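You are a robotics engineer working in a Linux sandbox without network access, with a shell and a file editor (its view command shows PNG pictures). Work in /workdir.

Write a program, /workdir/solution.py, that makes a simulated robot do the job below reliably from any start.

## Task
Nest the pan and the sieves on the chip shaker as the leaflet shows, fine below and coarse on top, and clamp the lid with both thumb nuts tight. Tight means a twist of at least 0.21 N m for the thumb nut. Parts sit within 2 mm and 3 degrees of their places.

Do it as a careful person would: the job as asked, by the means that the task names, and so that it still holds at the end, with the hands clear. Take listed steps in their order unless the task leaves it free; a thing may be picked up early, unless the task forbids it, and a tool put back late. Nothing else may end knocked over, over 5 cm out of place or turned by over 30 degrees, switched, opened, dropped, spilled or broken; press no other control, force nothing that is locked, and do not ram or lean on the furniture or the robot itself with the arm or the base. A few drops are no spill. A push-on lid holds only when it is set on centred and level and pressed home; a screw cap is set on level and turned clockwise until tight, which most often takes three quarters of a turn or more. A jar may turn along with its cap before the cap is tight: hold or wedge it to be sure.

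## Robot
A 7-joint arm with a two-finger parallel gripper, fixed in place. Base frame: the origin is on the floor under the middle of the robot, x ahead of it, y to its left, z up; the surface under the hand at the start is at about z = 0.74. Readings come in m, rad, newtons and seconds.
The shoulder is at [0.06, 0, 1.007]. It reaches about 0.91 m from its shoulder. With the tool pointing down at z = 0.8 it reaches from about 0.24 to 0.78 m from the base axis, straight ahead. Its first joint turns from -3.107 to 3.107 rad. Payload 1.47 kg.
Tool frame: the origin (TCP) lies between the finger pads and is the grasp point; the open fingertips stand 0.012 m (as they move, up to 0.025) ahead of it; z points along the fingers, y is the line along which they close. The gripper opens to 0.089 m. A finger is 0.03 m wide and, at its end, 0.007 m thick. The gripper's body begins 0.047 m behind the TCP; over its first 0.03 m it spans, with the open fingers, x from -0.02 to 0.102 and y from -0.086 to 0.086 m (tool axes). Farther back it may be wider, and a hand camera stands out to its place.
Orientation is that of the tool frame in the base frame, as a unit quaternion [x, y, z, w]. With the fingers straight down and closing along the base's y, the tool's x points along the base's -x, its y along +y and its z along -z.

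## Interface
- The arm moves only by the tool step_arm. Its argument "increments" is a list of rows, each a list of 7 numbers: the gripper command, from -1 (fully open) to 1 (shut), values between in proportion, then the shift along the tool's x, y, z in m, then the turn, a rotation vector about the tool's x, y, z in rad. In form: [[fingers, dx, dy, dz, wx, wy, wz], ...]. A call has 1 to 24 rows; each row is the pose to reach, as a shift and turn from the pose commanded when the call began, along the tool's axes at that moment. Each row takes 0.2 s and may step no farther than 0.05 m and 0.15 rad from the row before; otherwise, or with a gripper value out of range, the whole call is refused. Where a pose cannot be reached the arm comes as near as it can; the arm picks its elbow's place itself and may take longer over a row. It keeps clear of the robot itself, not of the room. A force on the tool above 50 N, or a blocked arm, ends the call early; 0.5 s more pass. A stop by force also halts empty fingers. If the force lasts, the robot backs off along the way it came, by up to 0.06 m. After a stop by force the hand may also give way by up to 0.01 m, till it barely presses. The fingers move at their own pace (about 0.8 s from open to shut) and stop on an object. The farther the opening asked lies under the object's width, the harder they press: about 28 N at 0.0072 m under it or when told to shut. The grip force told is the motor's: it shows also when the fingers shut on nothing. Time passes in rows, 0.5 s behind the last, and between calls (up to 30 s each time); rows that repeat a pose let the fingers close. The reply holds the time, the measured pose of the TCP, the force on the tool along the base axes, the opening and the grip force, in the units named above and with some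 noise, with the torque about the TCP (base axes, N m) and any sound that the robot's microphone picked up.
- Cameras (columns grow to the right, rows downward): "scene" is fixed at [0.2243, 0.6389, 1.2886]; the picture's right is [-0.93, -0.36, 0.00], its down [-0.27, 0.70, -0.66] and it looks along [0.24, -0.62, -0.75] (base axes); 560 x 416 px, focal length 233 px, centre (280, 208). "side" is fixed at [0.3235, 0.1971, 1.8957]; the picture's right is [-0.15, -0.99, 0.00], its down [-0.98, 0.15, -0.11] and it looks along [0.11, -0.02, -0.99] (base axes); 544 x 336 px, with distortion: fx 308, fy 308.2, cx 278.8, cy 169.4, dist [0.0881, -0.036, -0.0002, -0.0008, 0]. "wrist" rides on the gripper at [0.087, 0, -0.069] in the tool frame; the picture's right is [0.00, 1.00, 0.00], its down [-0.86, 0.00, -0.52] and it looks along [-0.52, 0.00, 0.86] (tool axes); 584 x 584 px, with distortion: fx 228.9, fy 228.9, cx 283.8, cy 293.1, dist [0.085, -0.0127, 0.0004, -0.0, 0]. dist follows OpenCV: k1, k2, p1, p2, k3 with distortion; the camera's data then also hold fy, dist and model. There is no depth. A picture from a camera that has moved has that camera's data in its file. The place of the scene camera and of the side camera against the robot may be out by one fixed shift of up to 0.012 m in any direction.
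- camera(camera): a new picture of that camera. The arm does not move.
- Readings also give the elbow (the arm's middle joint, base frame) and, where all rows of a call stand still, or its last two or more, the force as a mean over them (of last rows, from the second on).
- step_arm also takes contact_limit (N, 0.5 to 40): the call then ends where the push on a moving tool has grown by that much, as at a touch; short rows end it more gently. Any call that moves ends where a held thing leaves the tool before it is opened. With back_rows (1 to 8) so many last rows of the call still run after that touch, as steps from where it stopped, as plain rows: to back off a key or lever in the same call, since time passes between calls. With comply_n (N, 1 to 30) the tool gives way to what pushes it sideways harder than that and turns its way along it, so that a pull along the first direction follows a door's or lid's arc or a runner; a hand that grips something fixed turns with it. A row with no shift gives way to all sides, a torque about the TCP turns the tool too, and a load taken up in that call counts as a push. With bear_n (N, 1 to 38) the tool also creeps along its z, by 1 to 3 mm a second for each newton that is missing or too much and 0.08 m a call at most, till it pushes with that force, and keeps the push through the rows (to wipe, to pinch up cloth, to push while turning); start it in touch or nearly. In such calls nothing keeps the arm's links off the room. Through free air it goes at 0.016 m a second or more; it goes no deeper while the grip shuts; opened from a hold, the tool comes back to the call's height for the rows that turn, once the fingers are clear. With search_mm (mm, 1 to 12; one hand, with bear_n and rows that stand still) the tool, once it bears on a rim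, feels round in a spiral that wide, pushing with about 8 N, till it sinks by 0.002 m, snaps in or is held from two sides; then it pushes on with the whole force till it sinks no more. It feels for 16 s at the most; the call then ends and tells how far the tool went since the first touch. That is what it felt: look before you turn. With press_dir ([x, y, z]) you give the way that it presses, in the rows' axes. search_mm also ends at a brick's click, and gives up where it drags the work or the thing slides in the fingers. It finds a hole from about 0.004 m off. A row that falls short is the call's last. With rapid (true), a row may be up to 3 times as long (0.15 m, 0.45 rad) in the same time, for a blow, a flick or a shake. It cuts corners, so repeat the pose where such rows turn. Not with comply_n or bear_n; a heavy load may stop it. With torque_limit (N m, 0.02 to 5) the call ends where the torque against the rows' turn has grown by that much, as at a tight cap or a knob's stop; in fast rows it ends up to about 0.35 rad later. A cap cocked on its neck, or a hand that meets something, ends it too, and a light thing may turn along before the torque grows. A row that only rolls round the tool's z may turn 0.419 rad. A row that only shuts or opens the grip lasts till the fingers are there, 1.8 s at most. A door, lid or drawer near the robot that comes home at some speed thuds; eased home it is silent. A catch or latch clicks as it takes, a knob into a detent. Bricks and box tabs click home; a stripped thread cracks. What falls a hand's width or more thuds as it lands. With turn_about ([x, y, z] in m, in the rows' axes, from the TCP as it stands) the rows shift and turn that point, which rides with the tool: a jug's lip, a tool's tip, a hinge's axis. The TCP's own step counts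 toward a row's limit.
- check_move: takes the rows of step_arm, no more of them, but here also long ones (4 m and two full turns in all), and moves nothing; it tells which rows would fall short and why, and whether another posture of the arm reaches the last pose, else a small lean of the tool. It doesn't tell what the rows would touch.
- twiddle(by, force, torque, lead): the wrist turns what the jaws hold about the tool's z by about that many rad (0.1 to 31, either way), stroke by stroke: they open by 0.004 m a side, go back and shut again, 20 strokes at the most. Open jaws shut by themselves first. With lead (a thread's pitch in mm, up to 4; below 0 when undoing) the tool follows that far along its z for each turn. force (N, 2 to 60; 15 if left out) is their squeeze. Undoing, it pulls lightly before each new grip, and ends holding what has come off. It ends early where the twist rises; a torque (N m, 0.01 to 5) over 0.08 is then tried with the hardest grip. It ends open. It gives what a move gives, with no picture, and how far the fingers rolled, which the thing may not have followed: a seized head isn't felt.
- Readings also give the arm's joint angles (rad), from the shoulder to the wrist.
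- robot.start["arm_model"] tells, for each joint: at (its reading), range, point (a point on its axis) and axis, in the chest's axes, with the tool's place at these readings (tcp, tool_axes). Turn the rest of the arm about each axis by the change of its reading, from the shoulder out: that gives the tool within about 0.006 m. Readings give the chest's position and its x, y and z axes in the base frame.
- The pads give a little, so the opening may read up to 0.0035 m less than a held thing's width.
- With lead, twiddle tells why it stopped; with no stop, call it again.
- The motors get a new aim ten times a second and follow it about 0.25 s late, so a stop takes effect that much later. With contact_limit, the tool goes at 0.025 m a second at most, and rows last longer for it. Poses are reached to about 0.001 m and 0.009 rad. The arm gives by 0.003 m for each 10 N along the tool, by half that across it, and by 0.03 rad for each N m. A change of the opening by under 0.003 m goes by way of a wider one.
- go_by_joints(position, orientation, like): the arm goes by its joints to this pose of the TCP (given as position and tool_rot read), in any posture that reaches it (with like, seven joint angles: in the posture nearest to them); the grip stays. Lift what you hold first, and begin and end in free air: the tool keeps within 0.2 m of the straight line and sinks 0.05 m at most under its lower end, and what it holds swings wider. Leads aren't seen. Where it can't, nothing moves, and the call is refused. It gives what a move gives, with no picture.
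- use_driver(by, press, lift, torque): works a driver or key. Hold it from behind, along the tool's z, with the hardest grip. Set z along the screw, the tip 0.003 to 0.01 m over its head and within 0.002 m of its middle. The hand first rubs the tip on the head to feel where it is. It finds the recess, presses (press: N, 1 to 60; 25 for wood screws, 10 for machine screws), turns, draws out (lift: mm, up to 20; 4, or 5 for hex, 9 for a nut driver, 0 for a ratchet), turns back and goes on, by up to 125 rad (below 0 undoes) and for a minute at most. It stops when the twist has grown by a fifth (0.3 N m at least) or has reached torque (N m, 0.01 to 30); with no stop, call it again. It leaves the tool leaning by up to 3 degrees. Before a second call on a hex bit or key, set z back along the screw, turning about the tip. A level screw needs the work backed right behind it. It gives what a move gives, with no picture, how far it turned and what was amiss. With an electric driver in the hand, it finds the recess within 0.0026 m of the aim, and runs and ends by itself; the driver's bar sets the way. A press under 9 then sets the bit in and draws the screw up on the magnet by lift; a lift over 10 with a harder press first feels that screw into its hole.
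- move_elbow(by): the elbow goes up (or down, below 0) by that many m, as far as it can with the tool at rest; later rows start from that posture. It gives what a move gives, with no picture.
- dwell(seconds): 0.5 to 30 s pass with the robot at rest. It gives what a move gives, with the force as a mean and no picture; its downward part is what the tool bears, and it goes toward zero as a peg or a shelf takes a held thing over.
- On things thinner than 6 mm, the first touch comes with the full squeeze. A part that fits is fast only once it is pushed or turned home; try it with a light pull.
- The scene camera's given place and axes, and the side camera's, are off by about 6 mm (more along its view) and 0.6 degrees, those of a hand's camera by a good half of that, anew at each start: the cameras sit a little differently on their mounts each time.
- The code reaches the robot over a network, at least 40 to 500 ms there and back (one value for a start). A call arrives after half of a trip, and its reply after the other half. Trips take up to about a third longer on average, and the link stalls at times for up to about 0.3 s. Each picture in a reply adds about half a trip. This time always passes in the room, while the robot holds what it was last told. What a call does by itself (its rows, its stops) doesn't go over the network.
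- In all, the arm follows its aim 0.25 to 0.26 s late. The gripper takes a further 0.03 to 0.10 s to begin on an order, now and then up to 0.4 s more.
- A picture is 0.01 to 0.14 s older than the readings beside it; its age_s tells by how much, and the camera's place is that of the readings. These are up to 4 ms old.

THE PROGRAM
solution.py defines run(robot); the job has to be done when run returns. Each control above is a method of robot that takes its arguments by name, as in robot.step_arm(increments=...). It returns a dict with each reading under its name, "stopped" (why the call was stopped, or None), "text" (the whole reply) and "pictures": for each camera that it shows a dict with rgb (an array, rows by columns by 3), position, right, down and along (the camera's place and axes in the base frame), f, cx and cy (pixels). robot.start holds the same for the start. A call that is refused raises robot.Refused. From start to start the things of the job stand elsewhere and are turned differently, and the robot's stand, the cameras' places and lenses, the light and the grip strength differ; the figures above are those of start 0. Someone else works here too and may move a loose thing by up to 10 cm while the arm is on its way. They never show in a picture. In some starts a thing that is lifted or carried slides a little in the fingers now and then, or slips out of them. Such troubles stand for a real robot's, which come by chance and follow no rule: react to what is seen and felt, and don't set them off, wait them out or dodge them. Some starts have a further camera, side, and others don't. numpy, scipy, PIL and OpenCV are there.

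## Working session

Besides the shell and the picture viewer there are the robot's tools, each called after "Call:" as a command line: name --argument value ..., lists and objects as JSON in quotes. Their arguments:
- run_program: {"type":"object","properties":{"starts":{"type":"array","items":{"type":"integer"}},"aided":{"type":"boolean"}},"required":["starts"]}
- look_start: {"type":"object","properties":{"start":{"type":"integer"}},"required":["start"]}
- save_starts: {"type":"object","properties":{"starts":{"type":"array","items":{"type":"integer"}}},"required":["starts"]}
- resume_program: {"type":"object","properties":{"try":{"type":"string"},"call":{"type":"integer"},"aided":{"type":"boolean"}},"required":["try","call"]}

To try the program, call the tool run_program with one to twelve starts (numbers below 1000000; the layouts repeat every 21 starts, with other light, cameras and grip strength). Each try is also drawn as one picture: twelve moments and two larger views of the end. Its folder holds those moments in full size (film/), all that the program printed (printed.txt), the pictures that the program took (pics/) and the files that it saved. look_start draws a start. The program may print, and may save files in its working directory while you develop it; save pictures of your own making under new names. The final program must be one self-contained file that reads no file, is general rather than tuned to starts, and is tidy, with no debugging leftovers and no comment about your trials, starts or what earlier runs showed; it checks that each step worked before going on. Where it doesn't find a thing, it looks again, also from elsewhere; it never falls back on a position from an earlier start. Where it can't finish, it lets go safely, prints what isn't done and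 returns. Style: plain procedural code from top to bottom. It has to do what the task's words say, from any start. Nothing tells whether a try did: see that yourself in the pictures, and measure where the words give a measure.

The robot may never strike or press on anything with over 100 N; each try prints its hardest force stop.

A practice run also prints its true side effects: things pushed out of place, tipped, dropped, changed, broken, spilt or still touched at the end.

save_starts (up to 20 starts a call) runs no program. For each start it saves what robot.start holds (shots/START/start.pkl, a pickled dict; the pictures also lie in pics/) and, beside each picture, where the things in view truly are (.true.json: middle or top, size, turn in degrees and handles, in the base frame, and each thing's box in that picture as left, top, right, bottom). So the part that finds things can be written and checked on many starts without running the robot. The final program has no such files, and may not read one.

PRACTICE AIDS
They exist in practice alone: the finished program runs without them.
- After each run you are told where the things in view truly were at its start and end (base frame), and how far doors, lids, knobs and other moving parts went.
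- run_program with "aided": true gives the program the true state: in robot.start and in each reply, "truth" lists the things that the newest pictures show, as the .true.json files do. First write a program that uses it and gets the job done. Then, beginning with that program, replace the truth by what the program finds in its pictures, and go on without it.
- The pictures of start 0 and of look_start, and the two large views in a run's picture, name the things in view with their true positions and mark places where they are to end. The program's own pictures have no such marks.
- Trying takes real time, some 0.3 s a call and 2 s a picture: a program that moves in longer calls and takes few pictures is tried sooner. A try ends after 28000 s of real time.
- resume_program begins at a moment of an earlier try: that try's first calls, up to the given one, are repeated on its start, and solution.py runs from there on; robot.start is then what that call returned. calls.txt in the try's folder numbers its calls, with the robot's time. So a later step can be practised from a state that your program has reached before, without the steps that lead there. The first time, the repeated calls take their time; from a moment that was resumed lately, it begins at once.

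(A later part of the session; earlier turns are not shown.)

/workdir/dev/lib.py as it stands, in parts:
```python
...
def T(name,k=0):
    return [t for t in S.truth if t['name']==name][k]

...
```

View /tmp/b.png

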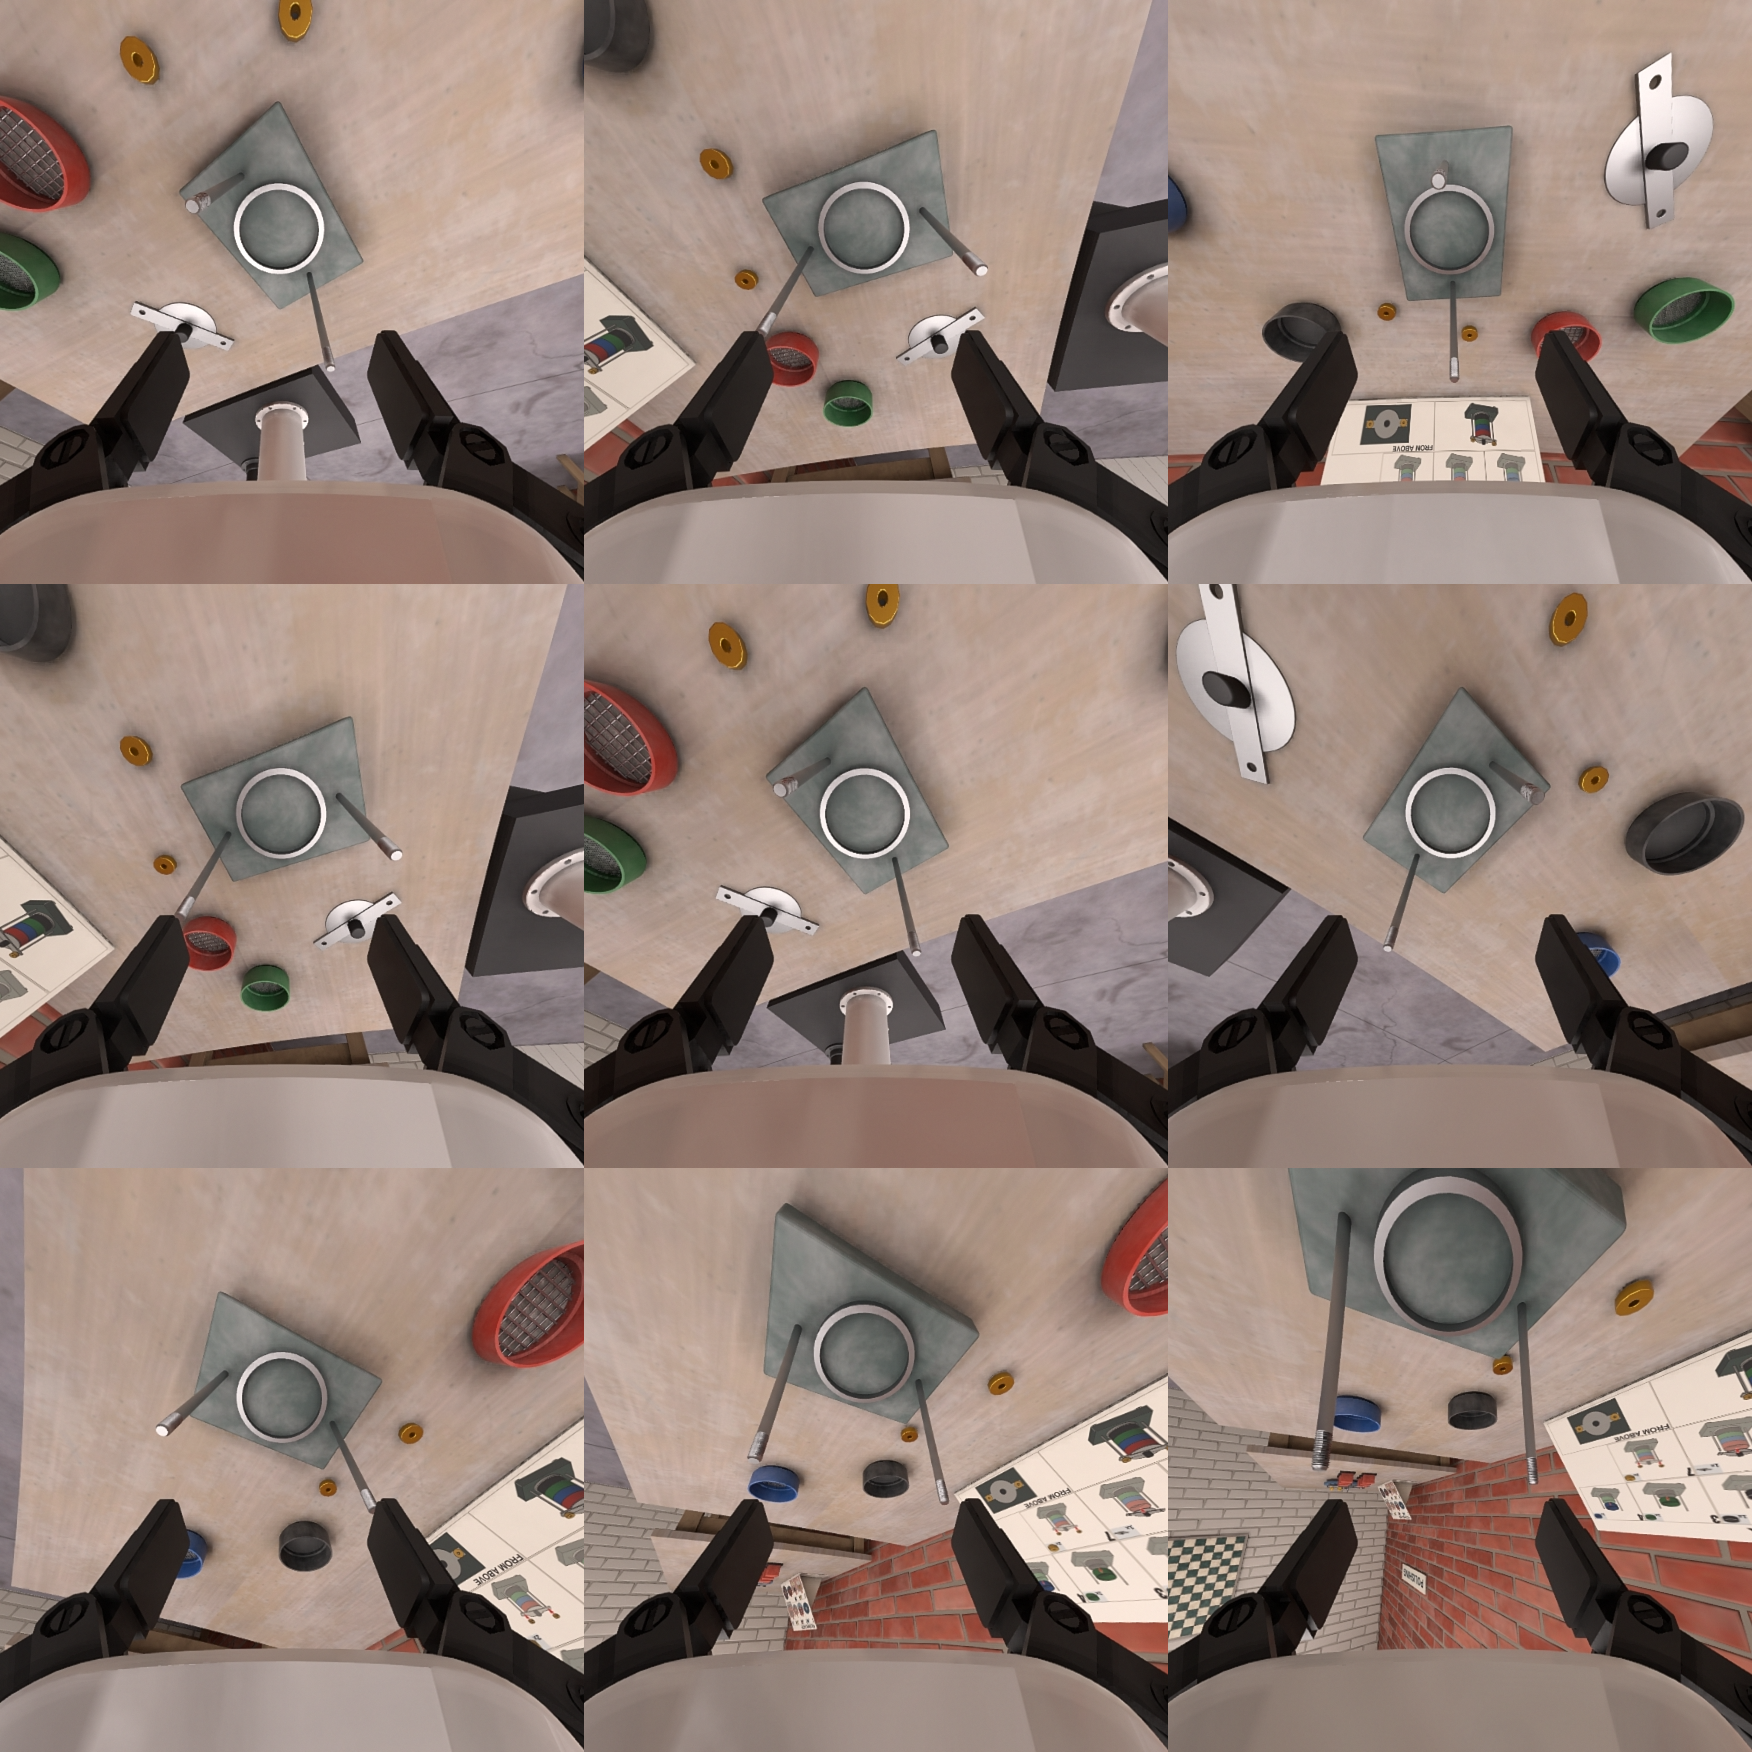

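View /tmp/a.png

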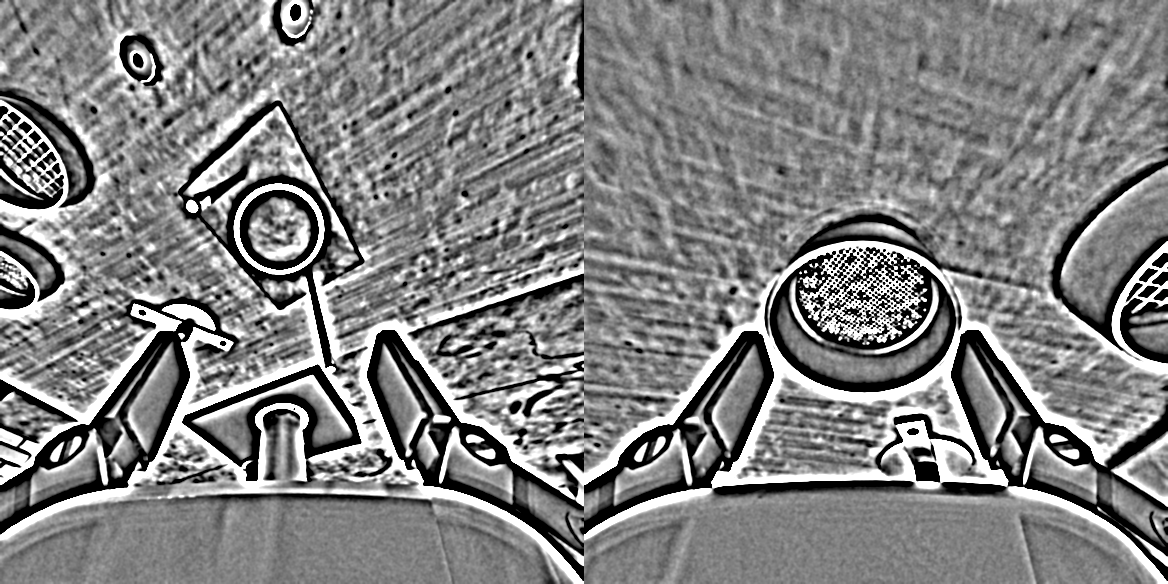

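```bash
cd /workdir; cat > dev/vis0.py <<'E'
import numpy as np, cv2, pickle, glob, re, time
from scipy.spatial.transform import Rotation as Rot
from scipy.optimize import least_squares
np.set_printoptions(precision=4,suppress=True,linewidth=160)

def view(pic,mount=np.zeros(6)):
    R=np.column_stack([pic['right'],pic['down'],pic['along']])
    u,_,v=np.linalg.svd(R); R=u@v
    return dict(p=np.array(pic['position'])+R@mount[:3],R=R@cv2.Rodrigues(mount[3:6])[0],f=np.array([pic['f'],pic.get('fy',pic['f'])]),c=np.array([pic['cx'],pic['cy']])+PIX,d=np.array(pic.get('dist',np.zeros(5))),rgb=pic['rgb'])
PIX=0.0
def project(v,P):
    X=(P-v['p'])@v['R']
    z=np.maximum(X[...,2],1e-3)
    x=np.clip(X[...,0]/z,-2,2); y=np.clip(X[...,1]/z,-2,2)
    k1,k2,p1,p2,k3=v['d']; r2=x*x+y*y
    s=1+r2*(k1+r2*(k2+r2*k3))
    return np.stack([x*s+2*p1*x*y+p2*(r2+2*x*x), y*s+p1*(r2+2*y*y)+2*p2*x*y],-1)*v['f']+v['c']
def rays(v,uv):
    k1,k2,p1,p2,k3=v['d']
    q=(np.asarray(uv,float)-v['c'])/v['f']; x0,y0=q[...,0],q[...,1]; x,y=x0,y0
    for _ in range(10):
        r2=x*x+y*y; s=1+r2*(k1+r2*(k2+r2*k3))
        x,y=(x0-2*p1*x*y-p2*(r2+2*x*x))/s,(y0-p1*(r2+2*y*y)-2*p2*x*y)/s
    return np.stack([x,y,np.ones_like(x)],-1)@v['R'].T
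def onplane(v,uv,z):
    d=rays(v,uv)
    return v['p']+d*((z-v['p'][2])/d[...,2])[...,None]
def rectify(v,img,x0,y0,n,res,z):
    g=np.arange(n)*res
    P=np.stack(np.broadcast_arrays(x0+g[None,:],y0+g[:,None],z),-1)
    uv=project(v,P).astype(np.float32)
    return cv2.remap(img,uv[...,0],uv[...,1],cv2.INTER_LINEAR,borderValue=0)
def tablemask(rgb):
    f=cv2.GaussianBlur(rgb,(0,0),1.5).astype(np.float32)+1
    ch=f/f.sum(2,keepdims=True); L=f.mean(2)
    ref=np.median(ch[:330].reshape(-1,3),0); Lr=np.median(L[:330])
    m=(np.abs(ch-ref).max(2)<0.022)&(L>0.7*Lr)&(L<1.25*Lr)
    m[470:]=0
    m[:2]=0; m[:,:2]=0; m[:,-2:]=0
    return cv2.erode(m.astype(np.uint8),np.ones((9,9),np.uint8))
def calibrate(pics,centre,z=0.74,verbose=False):
    x=np.zeros(7); res=0.001; n=640
    x0,y0=centre[0]-n*res/2,centre[1]-n*res/2
    masks=[tablemask(p['rgb']).astype(np.float32) for p in pics]
    greys=[np.log(p['rgb'].astype(np.float32).mean(2)+1) for p in pics]
    for it,srch in enumerate((14,4,3)):
        vs=[view(p,x) for p in pics]
        maps=[]
        for v,g,m in zip(vs,greys,masks):
            a=rectify(v,g,x0,y0,n,res,z+x[6]); m=(rectify(v,m,x0,y0,n,res,z+x[6])>0.99).astype(np.float32)
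            b=lambda s:cv2.GaussianBlur(a*m,(0,0),s)/(cv2.GaussianBlur(m,(0,0),s)+1e-4)
            maps.append(((b(1.2)-b(5))*m,m))
        obs=[]; h=24
        for i in range(len(pics)):
            for j in range(i+1,len(pics)):
                A,B=[],[]
                for r in range(h+16,n-h-16,32):
                    for c in range(h+16,n-h-16,32):
                        if maps[i][1][r-h:r+h,c-h:c+h].mean()<0.9 or maps[j][1][r-h:r+h,c-h:c+h].mean()<0.9: continue
                        s=cv2.matchTemplate(maps[j][0][r-h-srch:r+h+srch,c-h-srch:c+h+srch],maps[i][0][r-h:r+h,c-h:c+h],cv2.TM_CCOEFF_NORMED)
                        a,b=np.unravel_index(s.argmax(),s.shape)
                        if s[a,b]<0.6 or min(a,b)==0 or max(a,b)==2*srch: continue
                        H=np.array([[s[a,b+1]+s[a,b-1]-2*s[a,b],(s[a+1,b+1]+s[a-1,b-1]-s[a+1,b-1]-s[a-1,b+1])/4],[0,s[a+1,b]+s[a-1,b]-2*s[a,b]]]); H[1,0]=H[0,1]
                        if np.linalg.eigvalsh(H)[1]>-0.005: continue
                        d=np.array([b,a])-srch-np.linalg.solve(H,[(s[a,b+1]-s[a,b-1])/2,(s[a+1,b]-s[a-1,b])/2])
                        P=np.array([x0+c*res,y0+r*res,z+x[6]])
                        A.append(P); B.append(P+np.r_[d*res,0])
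                if A: obs.append((i,j,project(vs[i],np.array(A)),project(vs[j],np.array(B))))
        def resid(x):
            vs=[view(p,x) for p in pics]
            return np.concatenate([(onplane(vs[i],a,z+x[6])-onplane(vs[j],b,z+x[6]))[:,:2].ravel()*1000 for i,j,a,b in obs])
        s=least_squares(resid,x,loss='cauchy',f_scale=1.0 if it==0 else 0.3,x_scale=0.003)
        x=s.x
        if verbose: print(it,x*1000,len(s.fun)//2,np.median(np.abs(s.fun)))
    if verbose:
        k=0
        for i,j,a,b in obs:
            r=s.fun[k:k+2*len(a)].reshape(-1,2); k+=2*len(a)
            if verbose>1: print(i,j,len(a),np.median(r,0),np.median(np.abs(r)))
    return x
def load(run):
    fs=sorted(glob.glob(f'{run}/*.pkl'),key=lambda f:int(re.findall(r'\d+',f.split('/')[-1])[0]))
    return [pickle.load(open(f,'rb')) for f in fs]
E
cat > t5.py <<'E'
import sys; sys.path.insert(0,'dev')
import vis0
from vis0 import *
rs=load('runs/005_start18'); pics=[r['pictures']['wrist'] for r in rs]
t=time.time()
x=calibrate(pics[:9],[0.47,-0.222],verbose=2); print(time.time()-t)
x=calibrate([pics[i] for i in (0,2,6,8)],[0.47,-0.222],verbose=1); print(time.time()-t)
x=calibrate([pics[i] for i in (1,4,5,7)],[0.47,-0.222],verbose=1); print(time.time()-t)
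vis0.PIX=-0.5
x=calibrate(pics[:9],[0.47,-0.222],verbose=1); print(time.time()-t)
for r in rs:
    st=r['state']; R=Rot.from_quat(st['tool_rot']).as_matrix(); v=view(r['pictures']['wrist'])
    print(R.T@(v['p']-st['position'])*1000, Rot.from_matrix(R.T@v['R']).as_rotvec(), r['pictures']['wrist']['age_s'])
E
python3 t5.py
```

```text
0 [ 2.8409  3.2131  2.3051 -1.3508  2.5037  0.9894 -0.8899] 2391 0.1946659451755317
1 [ 2.8081  3.1346  2.0135 -1.517   2.5817  1.1242 -1.3198] 2377 0.1972254107234228
2 [ 2.8033  3.1431  2.0583 -1.4961  2.5976  1.1092 -1.2608] 2380 0.19793079633087518
0 1 71 [-0.0936 -0.0337] 0.15657229143704876
0 2 75 [-0.1014 -0.3785] 0.17182446918545535
0 3 72 [-0.2043 -0.0291] 0.21422726796729852
0 4 129 [-0.4235 -0.1042] 0.2672278348852253
0 5 94 [ 0.0727 -0.2502] 0.1949539384293042
0 6 86 [-0.126   0.0165] 0.11687407210067557
0 7 65 [-0.449  -0.3026] 0.36778628171466043
0 8 37 [-0.2508 -0.0487] 0.207809322926078
1 2 63 [ 0.1621 -0.0263] 0.162306213114638
1 3 105 [-0.0673  0.0167] 0.07366510579544239
1 4 71 [-0.2949  0.0358] 0.17510456107214245
1 5 70 [ 0.0835 -0.056 ] 0.12998088457766288
1 6 64 [-0.1068  0.2066] 0.22470733779245133
1 7 39 [-0.2207 -0.0658] 0.3014503566396848
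1 8 22 [ 0.3222 -0.0659] 0.237433396917619
2 3 63 [-0.2507  0.047 ] 0.1544583334552735
2 4 76 [-0.2643  0.2482] 0.27113303298395564
2 5 74 [0.053  0.1705] 0.1809771821073558
2 6 77 [-0.0682  0.3524] 0.22568055340027593
2 7 56 [-0.0808  0.087 ] 0.16419101755782428
2 8 44 [0.0451 0.2409] 0.15677922088408458
3 4 72 [-0.2041  0.0128] 0.1658381444370055
3 5 71 [ 0.1664 -0.0338] 0.14636625810380416
3 6 65 [0.0075 0.2361] 0.24829431586037565
3 7 40 [-0.1497 -0.0744] 0.31912120659813303
3 8 23 [ 0.3473 -0.1063] 0.27194306081822217
4 5 95 [ 0.5159 -0.1196] 0.3170015808339893
4 6 87 [0.2606 0.1427] 0.19052112192294302
4 7 65 [-0.0041 -0.1346] 0.16684872272515472
4 8 38 [0.172  0.1081] 0.16396562989420826
5 6 88 [-0.2277  0.2806] 0.2821345069295364
5 7 62 [-0.4592 -0.0491] 0.28271778938815384
5 8 46 [-0.0966  0.1133] 0.2770370559571911
6 7 76 [-0.2427 -0.2233] 0.2593307062213335
6 8 45 [-0.0846 -0.0722] 0.17885605970852092
7 8 54 [0.0691 0.2422] 0.14751140529795093
22.74773645401001
0 [ 2.5977  3.7254 17.6124 -1.0037  1.8869  0.9829 19.1729] 363 0.15850019812088667
1 [ 2.6108  3.6569 14.605  -0.8918  2.038   1.1184 15.1179] 296 0.15411798126188647
2 [ 2.6302  3.6101 14.559  -1.0186  2.0141  1.0237 15.0794] 318 0.15565591129651501
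28.127220630645752
0 [ 2.3768  2.6912 10.4555 -1.6328  4.1801 -0.614   7.103 ] 409 0.2127452182899489
1 [ 2.5182  2.623   9.412  -1.8971  3.5401  0.0691  5.9128] 342 0.18577630372956788
2 [ 2.5411  2.6588  9.5169 -1.8242  3.4038  0.1985  6.0536] 353 0.18874061941302755
33.54631853103638
0 [ 2.2151  3.0347  3.0037  0.2289  2.2315  1.2346 -0.3991] 2429 0.1863022559738664
1 [ 2.2004  3.026   2.6683  0.2165  2.2838  1.239  -0.8176] 2383 0.1806140810674678
2 [ 2.2015  3.0315  2.7382  0.2291  2.2838  1.2273 -0.7274] 2382 0.18148385321835325
54.349820137023926
[ 85.3797   1.9047 -69.1192] [-0.4284 -0.4251  1.5279] 0.045
[ 88.1255   1.574  -69.068 ] [-0.4281 -0.4246  1.5265] 0.028
[ 88.5484  -1.0534 -69.2129] [-0.425  -0.4254  1.5272] 0.021
[ 88.2955   1.5452 -69.3061] [-0.427  -0.4266  1.5266] 0.038
[ 85.7204   1.8654 -69.2246] [-0.4252 -0.4276  1.5277] 0.021
[ 84.7667  -0.7586 -69.2111] [-0.4272 -0.4272  1.526 ] 0.028
[ 86.8202  -2.389  -69.1641] [-0.4258 -0.4249  1.5263] 0.044
[ 86.7761  -2.059  -69.0896] [-0.4262 -0.4237  1.5277] 0.034
[ 86.7581  -2.3078 -69.0739] [-0.4274 -0.4245  1.5281] 0.034
[ 84.9703   1.0125 -69.4533] [-0.426  -0.4254  1.526 ] 0.03
[ 87.6019   1.6208 -69.2758] [-0.4287 -0.4244  1.5274] 0.054
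[ 85.1386  -1.5792 -69.3594] [-0.4247 -0.4249  1.5271] 0.034
[ 84.7832   0.3937 -69.4205] [-0.4273 -0.4241  1.5267] 0.042
[ 87.2718   2.1074 -69.1448] [-0.4288 -0.4253  1.5262] 0.033
[ 86.1249  -1.9192 -69.4075] [-0.4242 -0.4257  1.527 ] 0.041
[ 85.1064   0.8467 -69.4703] [-0.4276 -0.4258  1.5256] 0.046
[ 87.4323   1.7319 -69.4186] [-0.4255 -0.4241  1.527 ] 0.046
[ 85.7767  -1.7467 -69.1914] [-0.4255 -0.426   1.5276] 0.025
[ 85.241    1.5787 -69.4459] [-0.4269 -0.4256  1.5255] 0.038
[ 87.9139   1.5886 -69.3   ] [-0.4268 -0.4244  1.5288] 0.025
[ 84.8997  -1.4344 -69.5011] [-0.4269 -0.4262  1.5256] 0.037
```

```bash
cd /workdir; cat > t6.py <<'E'
import sys; sys.path.insert(0,'dev')
from vis0 import *
rs=load('runs/005_start18')
A=[];b=[]
for r in rs:
    st=r['state']; R=Rot.from_quat(st['tool_rot']).as_matrix(); v=view(r['pictures']['wrist'])
    A.append(np.hstack([R,np.eye(3)])); b.append(v['p']-st['position'])
x=np.linalg.lstsq(np.vstack(A),np.concatenate(b),rcond=None)[0]; print(x*1000)
M=Rot.from_matrix([Rot.from_quat(r['state']['tool_rot']).as_matrix().T@view(r['pictures']['wrist'])['R'] for r in rs]).mean(); print(M.as_matrix())
for r,a,bb in zip(rs,A,b):
    st=r['state']; R=Rot.from_quat(st['tool_rot']).as_matrix(); v=view(r['pictures']['wrist'])
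    print(st['position'],(bb-a@x)*1000, Rot.from_matrix(v['R']@(R@M.as_matrix()).T).as_rotvec()*1000)
E
python3 t6.py
```

```text
[ 86.7179  -0.0506 -69.2285  -1.8151  -1.0599   0.0511]
[[ 0.0018 -0.8558 -0.5173]
 [ 1.      0.0013  0.0012]
 [-0.0004 -0.5173  0.8558]]
[0.47, -0.2236, 1.0008] [-0.2939 -0.0205 -0.1537] [-0.9275  1.5379 -0.7618]
[0.4703, -0.2202, 0.998] [-0.0819  0.048  -0.2066] [0.7889 1.0832 0.616 ]
[0.4694, -0.2226, 1.0009] [ 0.0326 -0.0259 -0.0709] [-1.09    0.9609 -0.4636]
[0.4701, -0.2213, 0.9997] [-0.0943 -0.1184  0.0344] [ 0.8998 -0.7653 -0.0544]
[0.47, -0.2224, 1.0005] [ 0.0298 -0.1562 -0.0575] [ 1.9943 -0.5661 -1.4906]
[0.47, -0.2226, 1.0009] [-0.0528  0.1549 -0.0737] [-0.4814  1.8612  0.3992]
[0.4701, -0.2216, 0.9986] [-0.2485 -0.045  -0.1076] [0.3995 0.7336 0.6276]
[0.4498, -0.188, 0.9983] [ 0.0888  0.0347 -0.2091] [ 1.6556 -0.1802 -0.0146]
[0.4493, -0.1861, 0.9813] [-0.0926 -0.1502 -0.1811] [ 0.8757 -1.2582  0.3021]
[0.6568, -0.0131, 0.8051] [0.0455 0.0341 0.1744] [ 0.6774 -0.3266  0.7971]
[0.658, -0.0158, 0.8031] [ 0.1825  0.1058 -0.0095] [ 0.6055  1.9582 -0.1002]
[0.6598, -0.0149, 0.8052] [ 0.1418 -0.3656  0.0756] [ 1.5871  0.7985 -0.2497]
[0.589, 0.1381, 0.8065] [0.0513 0.148  0.1355] [-0.9543 -0.6233  0.5177]
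[0.5891, 0.1378, 0.8038] [-0.0546 -0.1516 -0.1373] [0.9844 1.6114 0.7884]
[0.5889, 0.1372, 0.8058] [0.0829 0.1425 0.1315] [ 1.0061  1.9315 -0.3456]
[0.3893, 0.0178, 0.7992] [0.2452 0.0925 0.1939] [-0.0416  1.0316  1.1124]
[0.385, 0.0196, 0.8007] [0.1323 0.1342 0.1354] [-1.4894 -0.1424  0.0927]
[0.3856, 0.0176, 0.7993] [ 0.1031  0.1478 -0.0876] [ 0.314   0.9366 -0.915 ]
[0.6626, -0.1772, 0.7949] [-0.0601 -0.0877  0.1719] [0.5034 0.3329 1.287 ]
[0.6638, -0.1807, 0.7938] [-0.0394  0.2366  0.0204] [-0.3205  1.2642 -1.5494]
[0.6655, -0.1771, 0.7923] [-0.1179 -0.1582  0.2216] [-0.5604  0.9539  1.0139]
```

```bash
cd /workdir; cat > t7.py <<'E'
import sys; sys.path.insert(0,'dev')
from vis0 import *
rs=load('runs/005_start18'); pics=[r['pictures']['wrist'] for r in rs]
def crop(i,x0,y0,w,h,s):
    return cv2.resize(pics[i]['rgb'][y0:y0+h,x0:x0+w,::-1],None,fx=s,fy=s,interpolation=cv2.INTER_CUBIC)
a=np.hstack([crop(9,170,200,230,210,4),crop(12,170,200,230,210,4)])
b=np.hstack([crop(15,130,170,306,280,3),crop(18,225,240,115,105,8)])
w=min(a.shape[1],b.shape[1])
cv2.imwrite('/tmp/a.png',np.vstack([a[:,:w],b[:,:w]]))
cv2.imwrite('/tmp/b.png',crop(8,100,0,400,340,4))
E
python3 t7.py
```

```text
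(no output)
```

View /tmp/a.png

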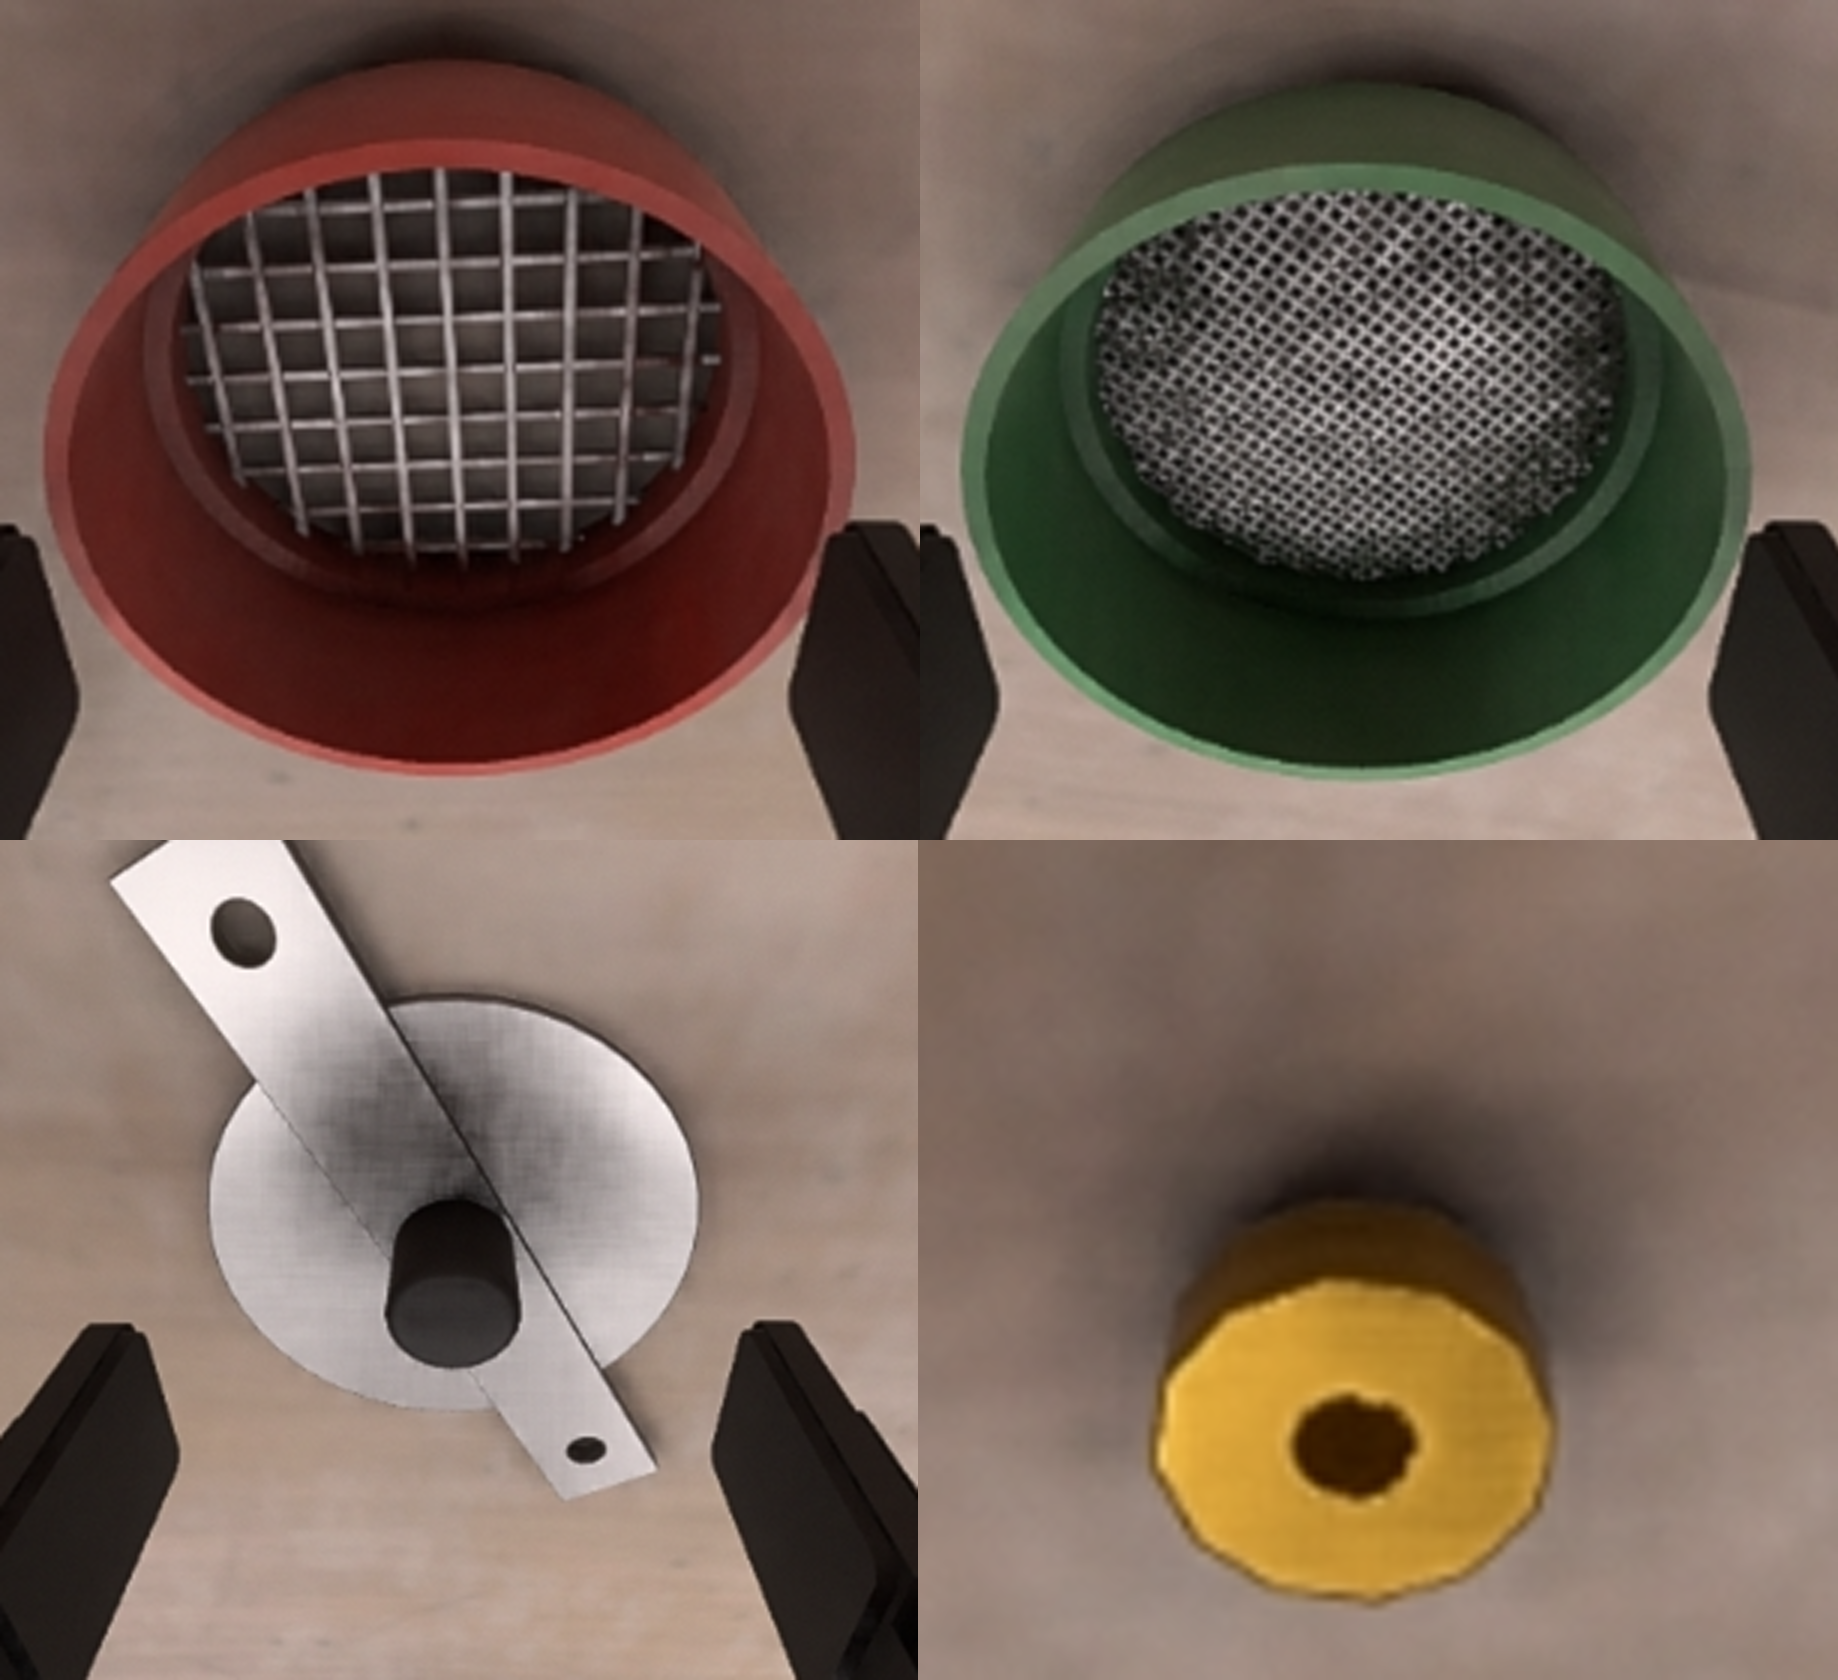

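View /tmp/b.png

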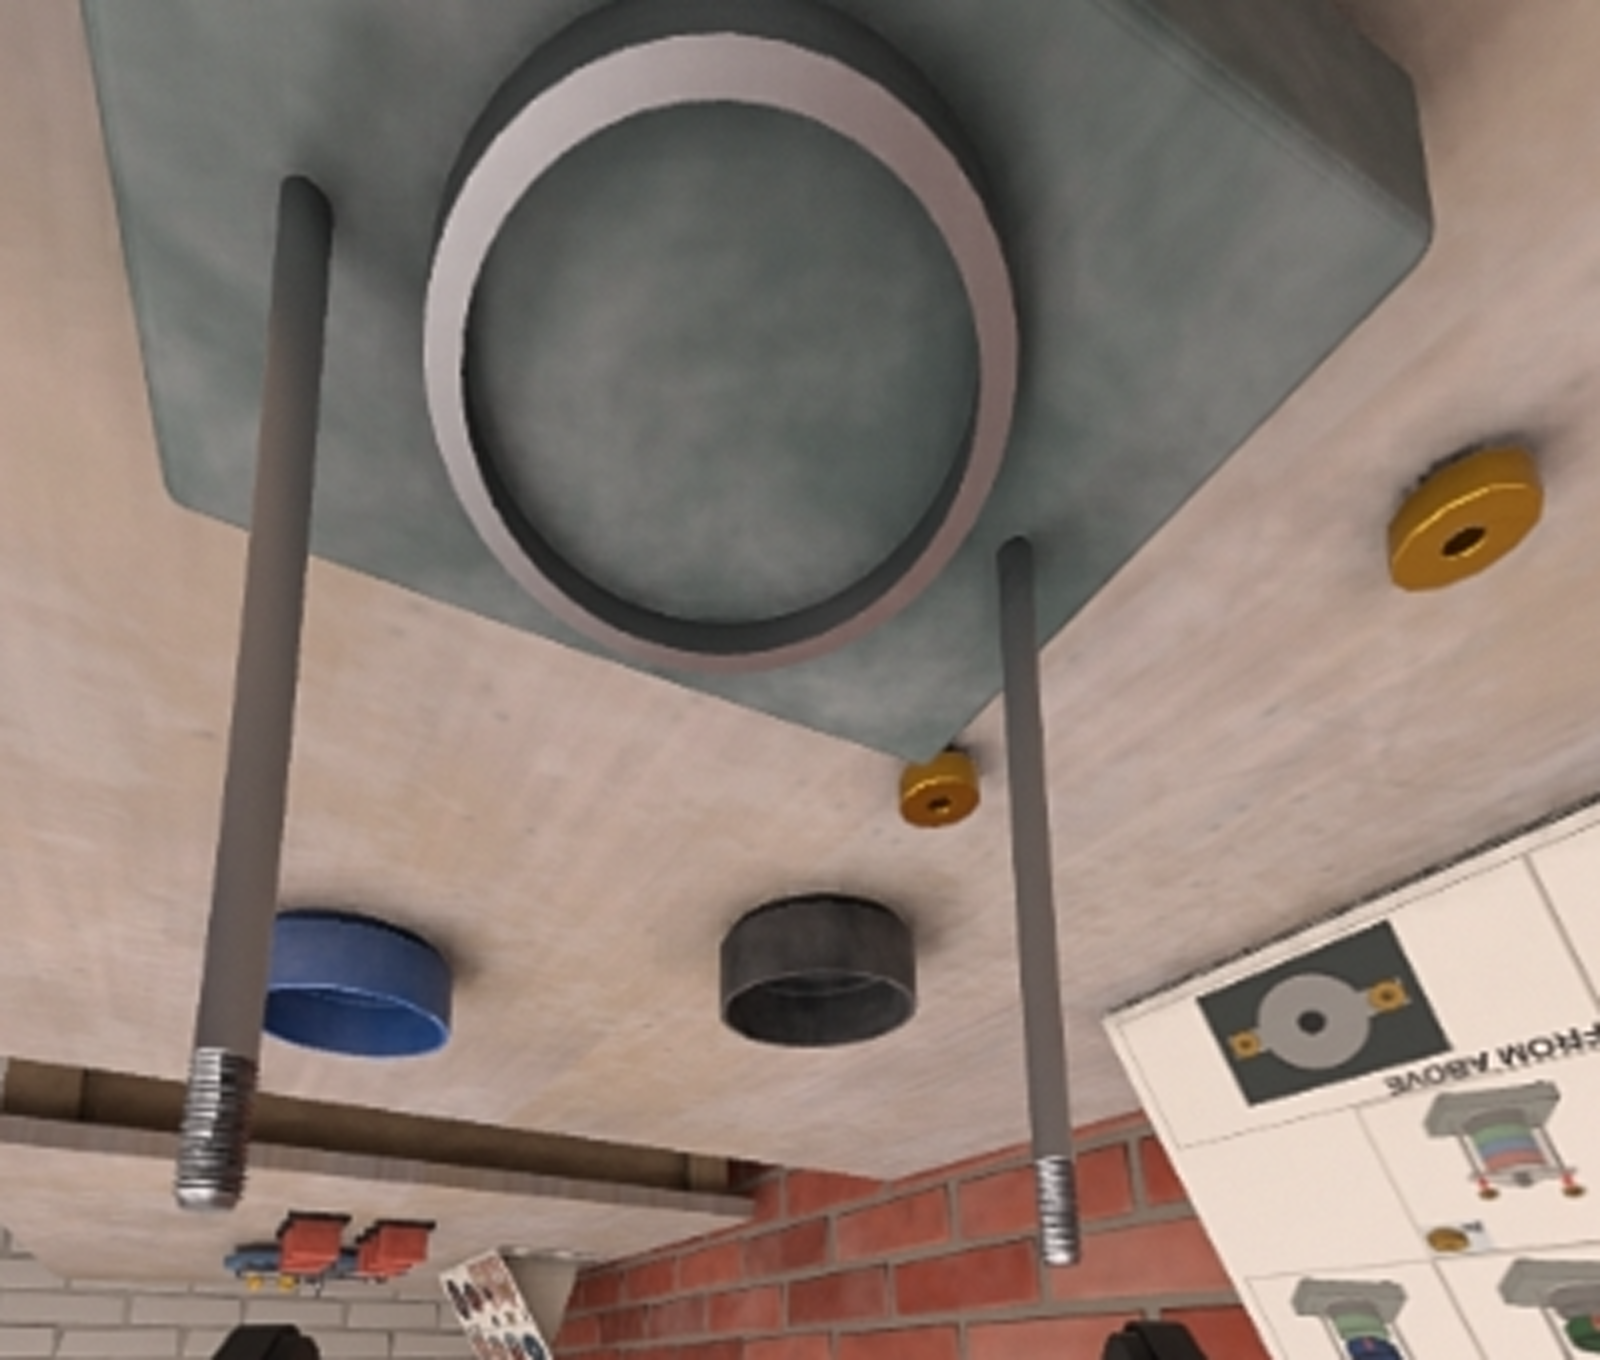

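```bash
cd /workdir; cat >> dev/vis0.py <<'E'

def circle(c,r,n=72,R=np.eye(3)):
    a=np.arange(n)*2*np.pi/n
    P=np.stack([np.cos(a),np.sin(a),0*a],1); T=np.stack([-np.sin(a),np.cos(a),0*a],1)
    return np.asarray(c)+r*P@R.T, T@R.T
def segment(a,b,n=20):
    a=np.asarray(a,float);b=np.asarray(b,float)
    s=(np.arange(n)+.5)/n
    return a+(b-a)*s[:,None], np.tile((b-a)/np.linalg.norm(b-a),(n,1))
def cat(*cs): return np.vstack([c[0] for c in cs]),np.vstack([c[1] for c in cs])
def find_edges(v,P,T,reach,minimum=3):
    uv=project(v,P); t=project(v,P+1e-4*T)-uv; t/=np.linalg.norm(t,axis=1,keepdims=True)+1e-12
    n=np.stack([t[:,1],-t[:,0]],1)
    s=np.arange(-reach-1,reach+1.01,0.25)
    if 'img' not in v: v['img']=cv2.GaussianBlur(v['rgb'].astype(np.float32),(0,0),0.6)
    prof=0
    for o in (-1,0,1):
        q=(uv[:,None]+s[None,:,None]*n[:,None]+o*t[:,None]).astype(np.float32)
        prof=prof+cv2.remap(v['img'],q[...,0],q[...,1],cv2.INTER_CUBIC)/3
    g=np.linalg.norm(prof[:,4:]-prof[:,:-4],axis=2); s=s[2:-2]
    peak=(g[:,1:-1]>=g[:,2:])&(g[:,1:-1]>g[:,:-2])
    sc=peak*np.sqrt(g[:,1:-1])*np.exp(-0.5*(s[1:-1]/(0.6*reach))**2)
    k=sc.argmax(1)+1; i=np.arange(len(P))
    a,b,c=g[i,k-1],g[i,k],g[i,k+1]
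    off=s[k]+0.25*0.5*(a-c)/np.minimum(a-2*b+c,-1e-6)
    ok=(sc.max(1)>0)&(b>minimum)&(uv.min(1)>4)&(uv.max(1)<580)
    return uv+off[:,None]*n,n,ok
def fit(vs,model,x0,reaches=(6,4,3,2,2),fixed=()):
    x=np.array(x0,float); free=[i for i in range(len(x)) if i not in fixed]
    for reach in reaches:
        obs=[find_edges(v,*model(x,v),reach) for v in vs]
        def res(y):
            z=x.copy(); z[free]=y
            return np.concatenate([((project(v,model(z,v)[0])-q)*n).sum(1)[ok] for v,(q,n,ok) in zip(vs,obs)])
        s=least_squares(res,x[free],loss='cauchy',f_scale=reach/6,x_scale=0.001)
        x[free]=s.x
    return x,np.median(np.abs(s.fun)),np.mean(np.abs(s.fun)<0.5)
def draw(v,P,s=3,pad=15,box=None):
    uv=project(v,P); 
    lo=np.clip(uv.min(0)-pad,0,583).astype(int); hi=np.clip(uv.max(0)+pad,0,584).astype(int)
    s=700/max(hi-lo)
    im=cv2.resize(v['rgb'][lo[1]:hi[1],lo[0]:hi[0],::-1],None,fx=s,fy=s,interpolation=cv2.INTER_CUBIC)
    for q in (uv-lo+0.5)*s-0.5: cv2.circle(im,(int(q[0]*16),int(q[1]*16)),16,(0,255,255),-1,cv2.LINE_AA,4)
    out=np.zeros((700,700,3),np.uint8); im=im[:700,:700]; out[:im.shape[0],:im.shape[1]]=im
    return out
E
cat > t8.py <<'E'
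import sys; sys.path.insert(0,'dev')
import vis0
from vis0 import *
vis0.PIX=-0.5
rs=load('runs/005_start18'); pics=[r['pictures']['wrist'] for r in rs]
mount=np.array([2.2015,3.0315,2.7382,0.2291,2.2838,1.2273])/1000
vs=[view(p,mount) for p in pics]
for v in vs: v['p']=v['p']-np.array([-1.8151,-1.0599,0.0511])/1000
ims=[]
m=lambda x,v:cat(circle(x[:3],x[3]),circle(x[:3],x[4]))
for idx,c in (((9,10,11),[0.66,-0.015]),((12,13,14),[0.59,0.138])):
    x,*q=fit([vs[i] for i in idx],m,[*c,0.782,0.051,0.048],reaches=(3,3,2,2)); print('sieve',x*1000,q)
    for i in idx:
        y,*q=fit([vs[i]],m,x,reaches=(2,2),fixed=(3,4)); print('  ',y*1000,q)
ims.append(draw(vs[12],m(x,0)[0]))
x,*q=fit(vs[:9],m,[0.47,-0.222,0.785,0.053,0.046],reaches=(4,3,2,2)); print('ring',x*1000,q)
ims.append(draw(vs[8],m(x,0)[0]))
ring=x
def rods(x,v):
    out=[]
    for c in (x[0:2],x[2:4]):
        d=c-v['p'][:2]; L=np.linalg.norm(d); d/=L; nn=np.array([-d[1],d[0]]); r=x[4]
        for s in (-1,1):
            q=c+s*nn*r*np.sqrt(1-(r/L)**2)-d*r*r/L
            out.append(segment([*q,0.80],[*q,0.925],30))
    return cat(*out)
u=np.array([np.cos(np.radians(6)),np.sin(np.radians(6))])*0.072
x,*q=fit([vs[i] for i in (0,1,3,5,6,7,8)],rods,[*(ring[:2]+u),*(ring[:2]-u),0.004],reaches=(6,4,3,2,2)); print('rods',x*1000,q,np.linalg.norm(x[:2]-x[2:4]),(x[:2]+x[2:4])/2)
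rod=x
ims.append(draw(vs[8],np.vstack([rods(x,vs[8])[0],circle([*x[:2],0.947],0.004,12)[0],circle([*x[2:4],0.947],0.004,12)[0],circle([*x[:2],0.776],0.004,12)[0]])))
def lid(x,v):
    u=np.array([np.cos(x[2]),np.sin(x[2]),0]); w=np.array([-u[1],u[0],0]); c=np.array([x[0],x[1],x[3]])
    out=[circle(c+s*u*x[4],x[5],24) for s in (-1,1)]
    for s in (-1,1):
        out.append(segment(c+s*u*x[6]-w*x[7],c+s*u*x[6]+w*x[7],10))
        for t in (-1,1): out.append(segment(c+s*u*0.055+t*w*x[7],c+s*u*x[6]+t*w*x[7],10))
    out.append(circle([x[0],x[1],x[8]],x[9]))
    out.append(circle([x[0],x[1],x[10]],x[11],36))
    return cat(*out)
x,*q=fit(vs[15:18],lid,[0.388,0.017,np.radians(31),0.746,0.072,0.005,0.088,0.014,0.743,0.053,0.77,0.012]); print('lid',x*1000,q)
ims.append(draw(vs[16],lid(x,0)[0]))
x,*q=fit(vs[18:21],m,[0.664,-0.178,0.756,0.0147,0.004],reaches=(3,3,2,2)); print('nut',x*1000,q)
ims.append(draw(vs[19],np.vstack([m(x,0)[0],circle([*x[:2],0.74],0.015,24)[0]])))
def base(x,v):
    u=np.array([np.cos(x[2]),np.sin(x[2]),0]); w=np.array([-u[1],u[0],0]); c=np.array([x[0],x[1],x[3]])
    cs=[c+a*u*x[4]+b*w*x[5] for a,b in ((1,1),(-1,1),(-1,-1),(1,-1))]
    return cat(*[segment(cs[i],cs[i-1],30) for i in range(4)])
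x,*q=fit(vs[:9],base,[*ring[:2],np.radians(6),0.776,0.1,0.07]); print('base',x*1000,q)
ims.append(draw(vs[7],base(x,0)[0]))
cv2.imwrite('/tmp/a.png',np.vstack([np.hstack(ims[:3]),np.hstack(ims[3:6])]))
E
python3 t8.py
```

```text
sieve [660.4181 -14.7227 781.4648  50.9739  47.9383] [np.float64(0.1608572422958936), np.float64(0.9386792452830188)]
   [660.4919 -14.8058 781.5596  50.9739  47.9383] [np.float64(0.06511198870809916), np.float64(0.9788732394366197)]
   [660.5173 -14.6311 781.4393  50.9739  47.9383] [np.float64(0.08179840100945537), np.float64(0.9637681159420289)]
   [660.2383 -14.7673 781.3121  50.9739  47.9383] [np.float64(0.06326893254173122), np.float64(0.951048951048951)]
sieve [589.6251 138.2911 781.1696  51.0544  48.0075] [np.float64(0.11631862039155885), np.float64(0.9439252336448598)]
   [589.6462 138.2842 781.1257  51.0544  48.0075] [np.float64(0.06042917323196001), np.float64(0.965034965034965)]
   [589.5497 138.2482 781.2889  51.0544  48.0075] [np.float64(0.07458237157183281), np.float64(0.9370629370629371)]
   [589.6579 138.2555 781.1129  51.0544  48.0075] [np.float64(0.07720664660355324), np.float64(0.9436619718309859)]
ring [ 470.1266 -221.7129  785.306    54.0062   47.3377] [np.float64(0.5063412027814251), np.float64(0.4975845410628019)]
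rods [ 541.8883 -214.3519  398.7462 -229.5167    3.6589] [np.float64(0.08387395548951176), np.float64(0.9952380952380953)] 0.14394312938079606 [ 0.4703 -0.2219]
lid [387.6181  16.7673 542.8688 744.8298  72.1044   5.1768  87.7511  13.7773 741.7459  52.4028 768.4538  12.0204] [np.float64(0.19675216124292155), np.float64(0.8113522537562604)]
nut [ 664.0227 -178.0916  755.3209   14.1478    4.4912] [np.float64(0.2294003530294529), np.float64(0.7939814814814815)]
base [ 469.8412 -221.7816  106.7831  783.6512   99.0986   68.97  ] [np.float64(0.25102515727438374), np.float64(0.7454017424975798)]
```

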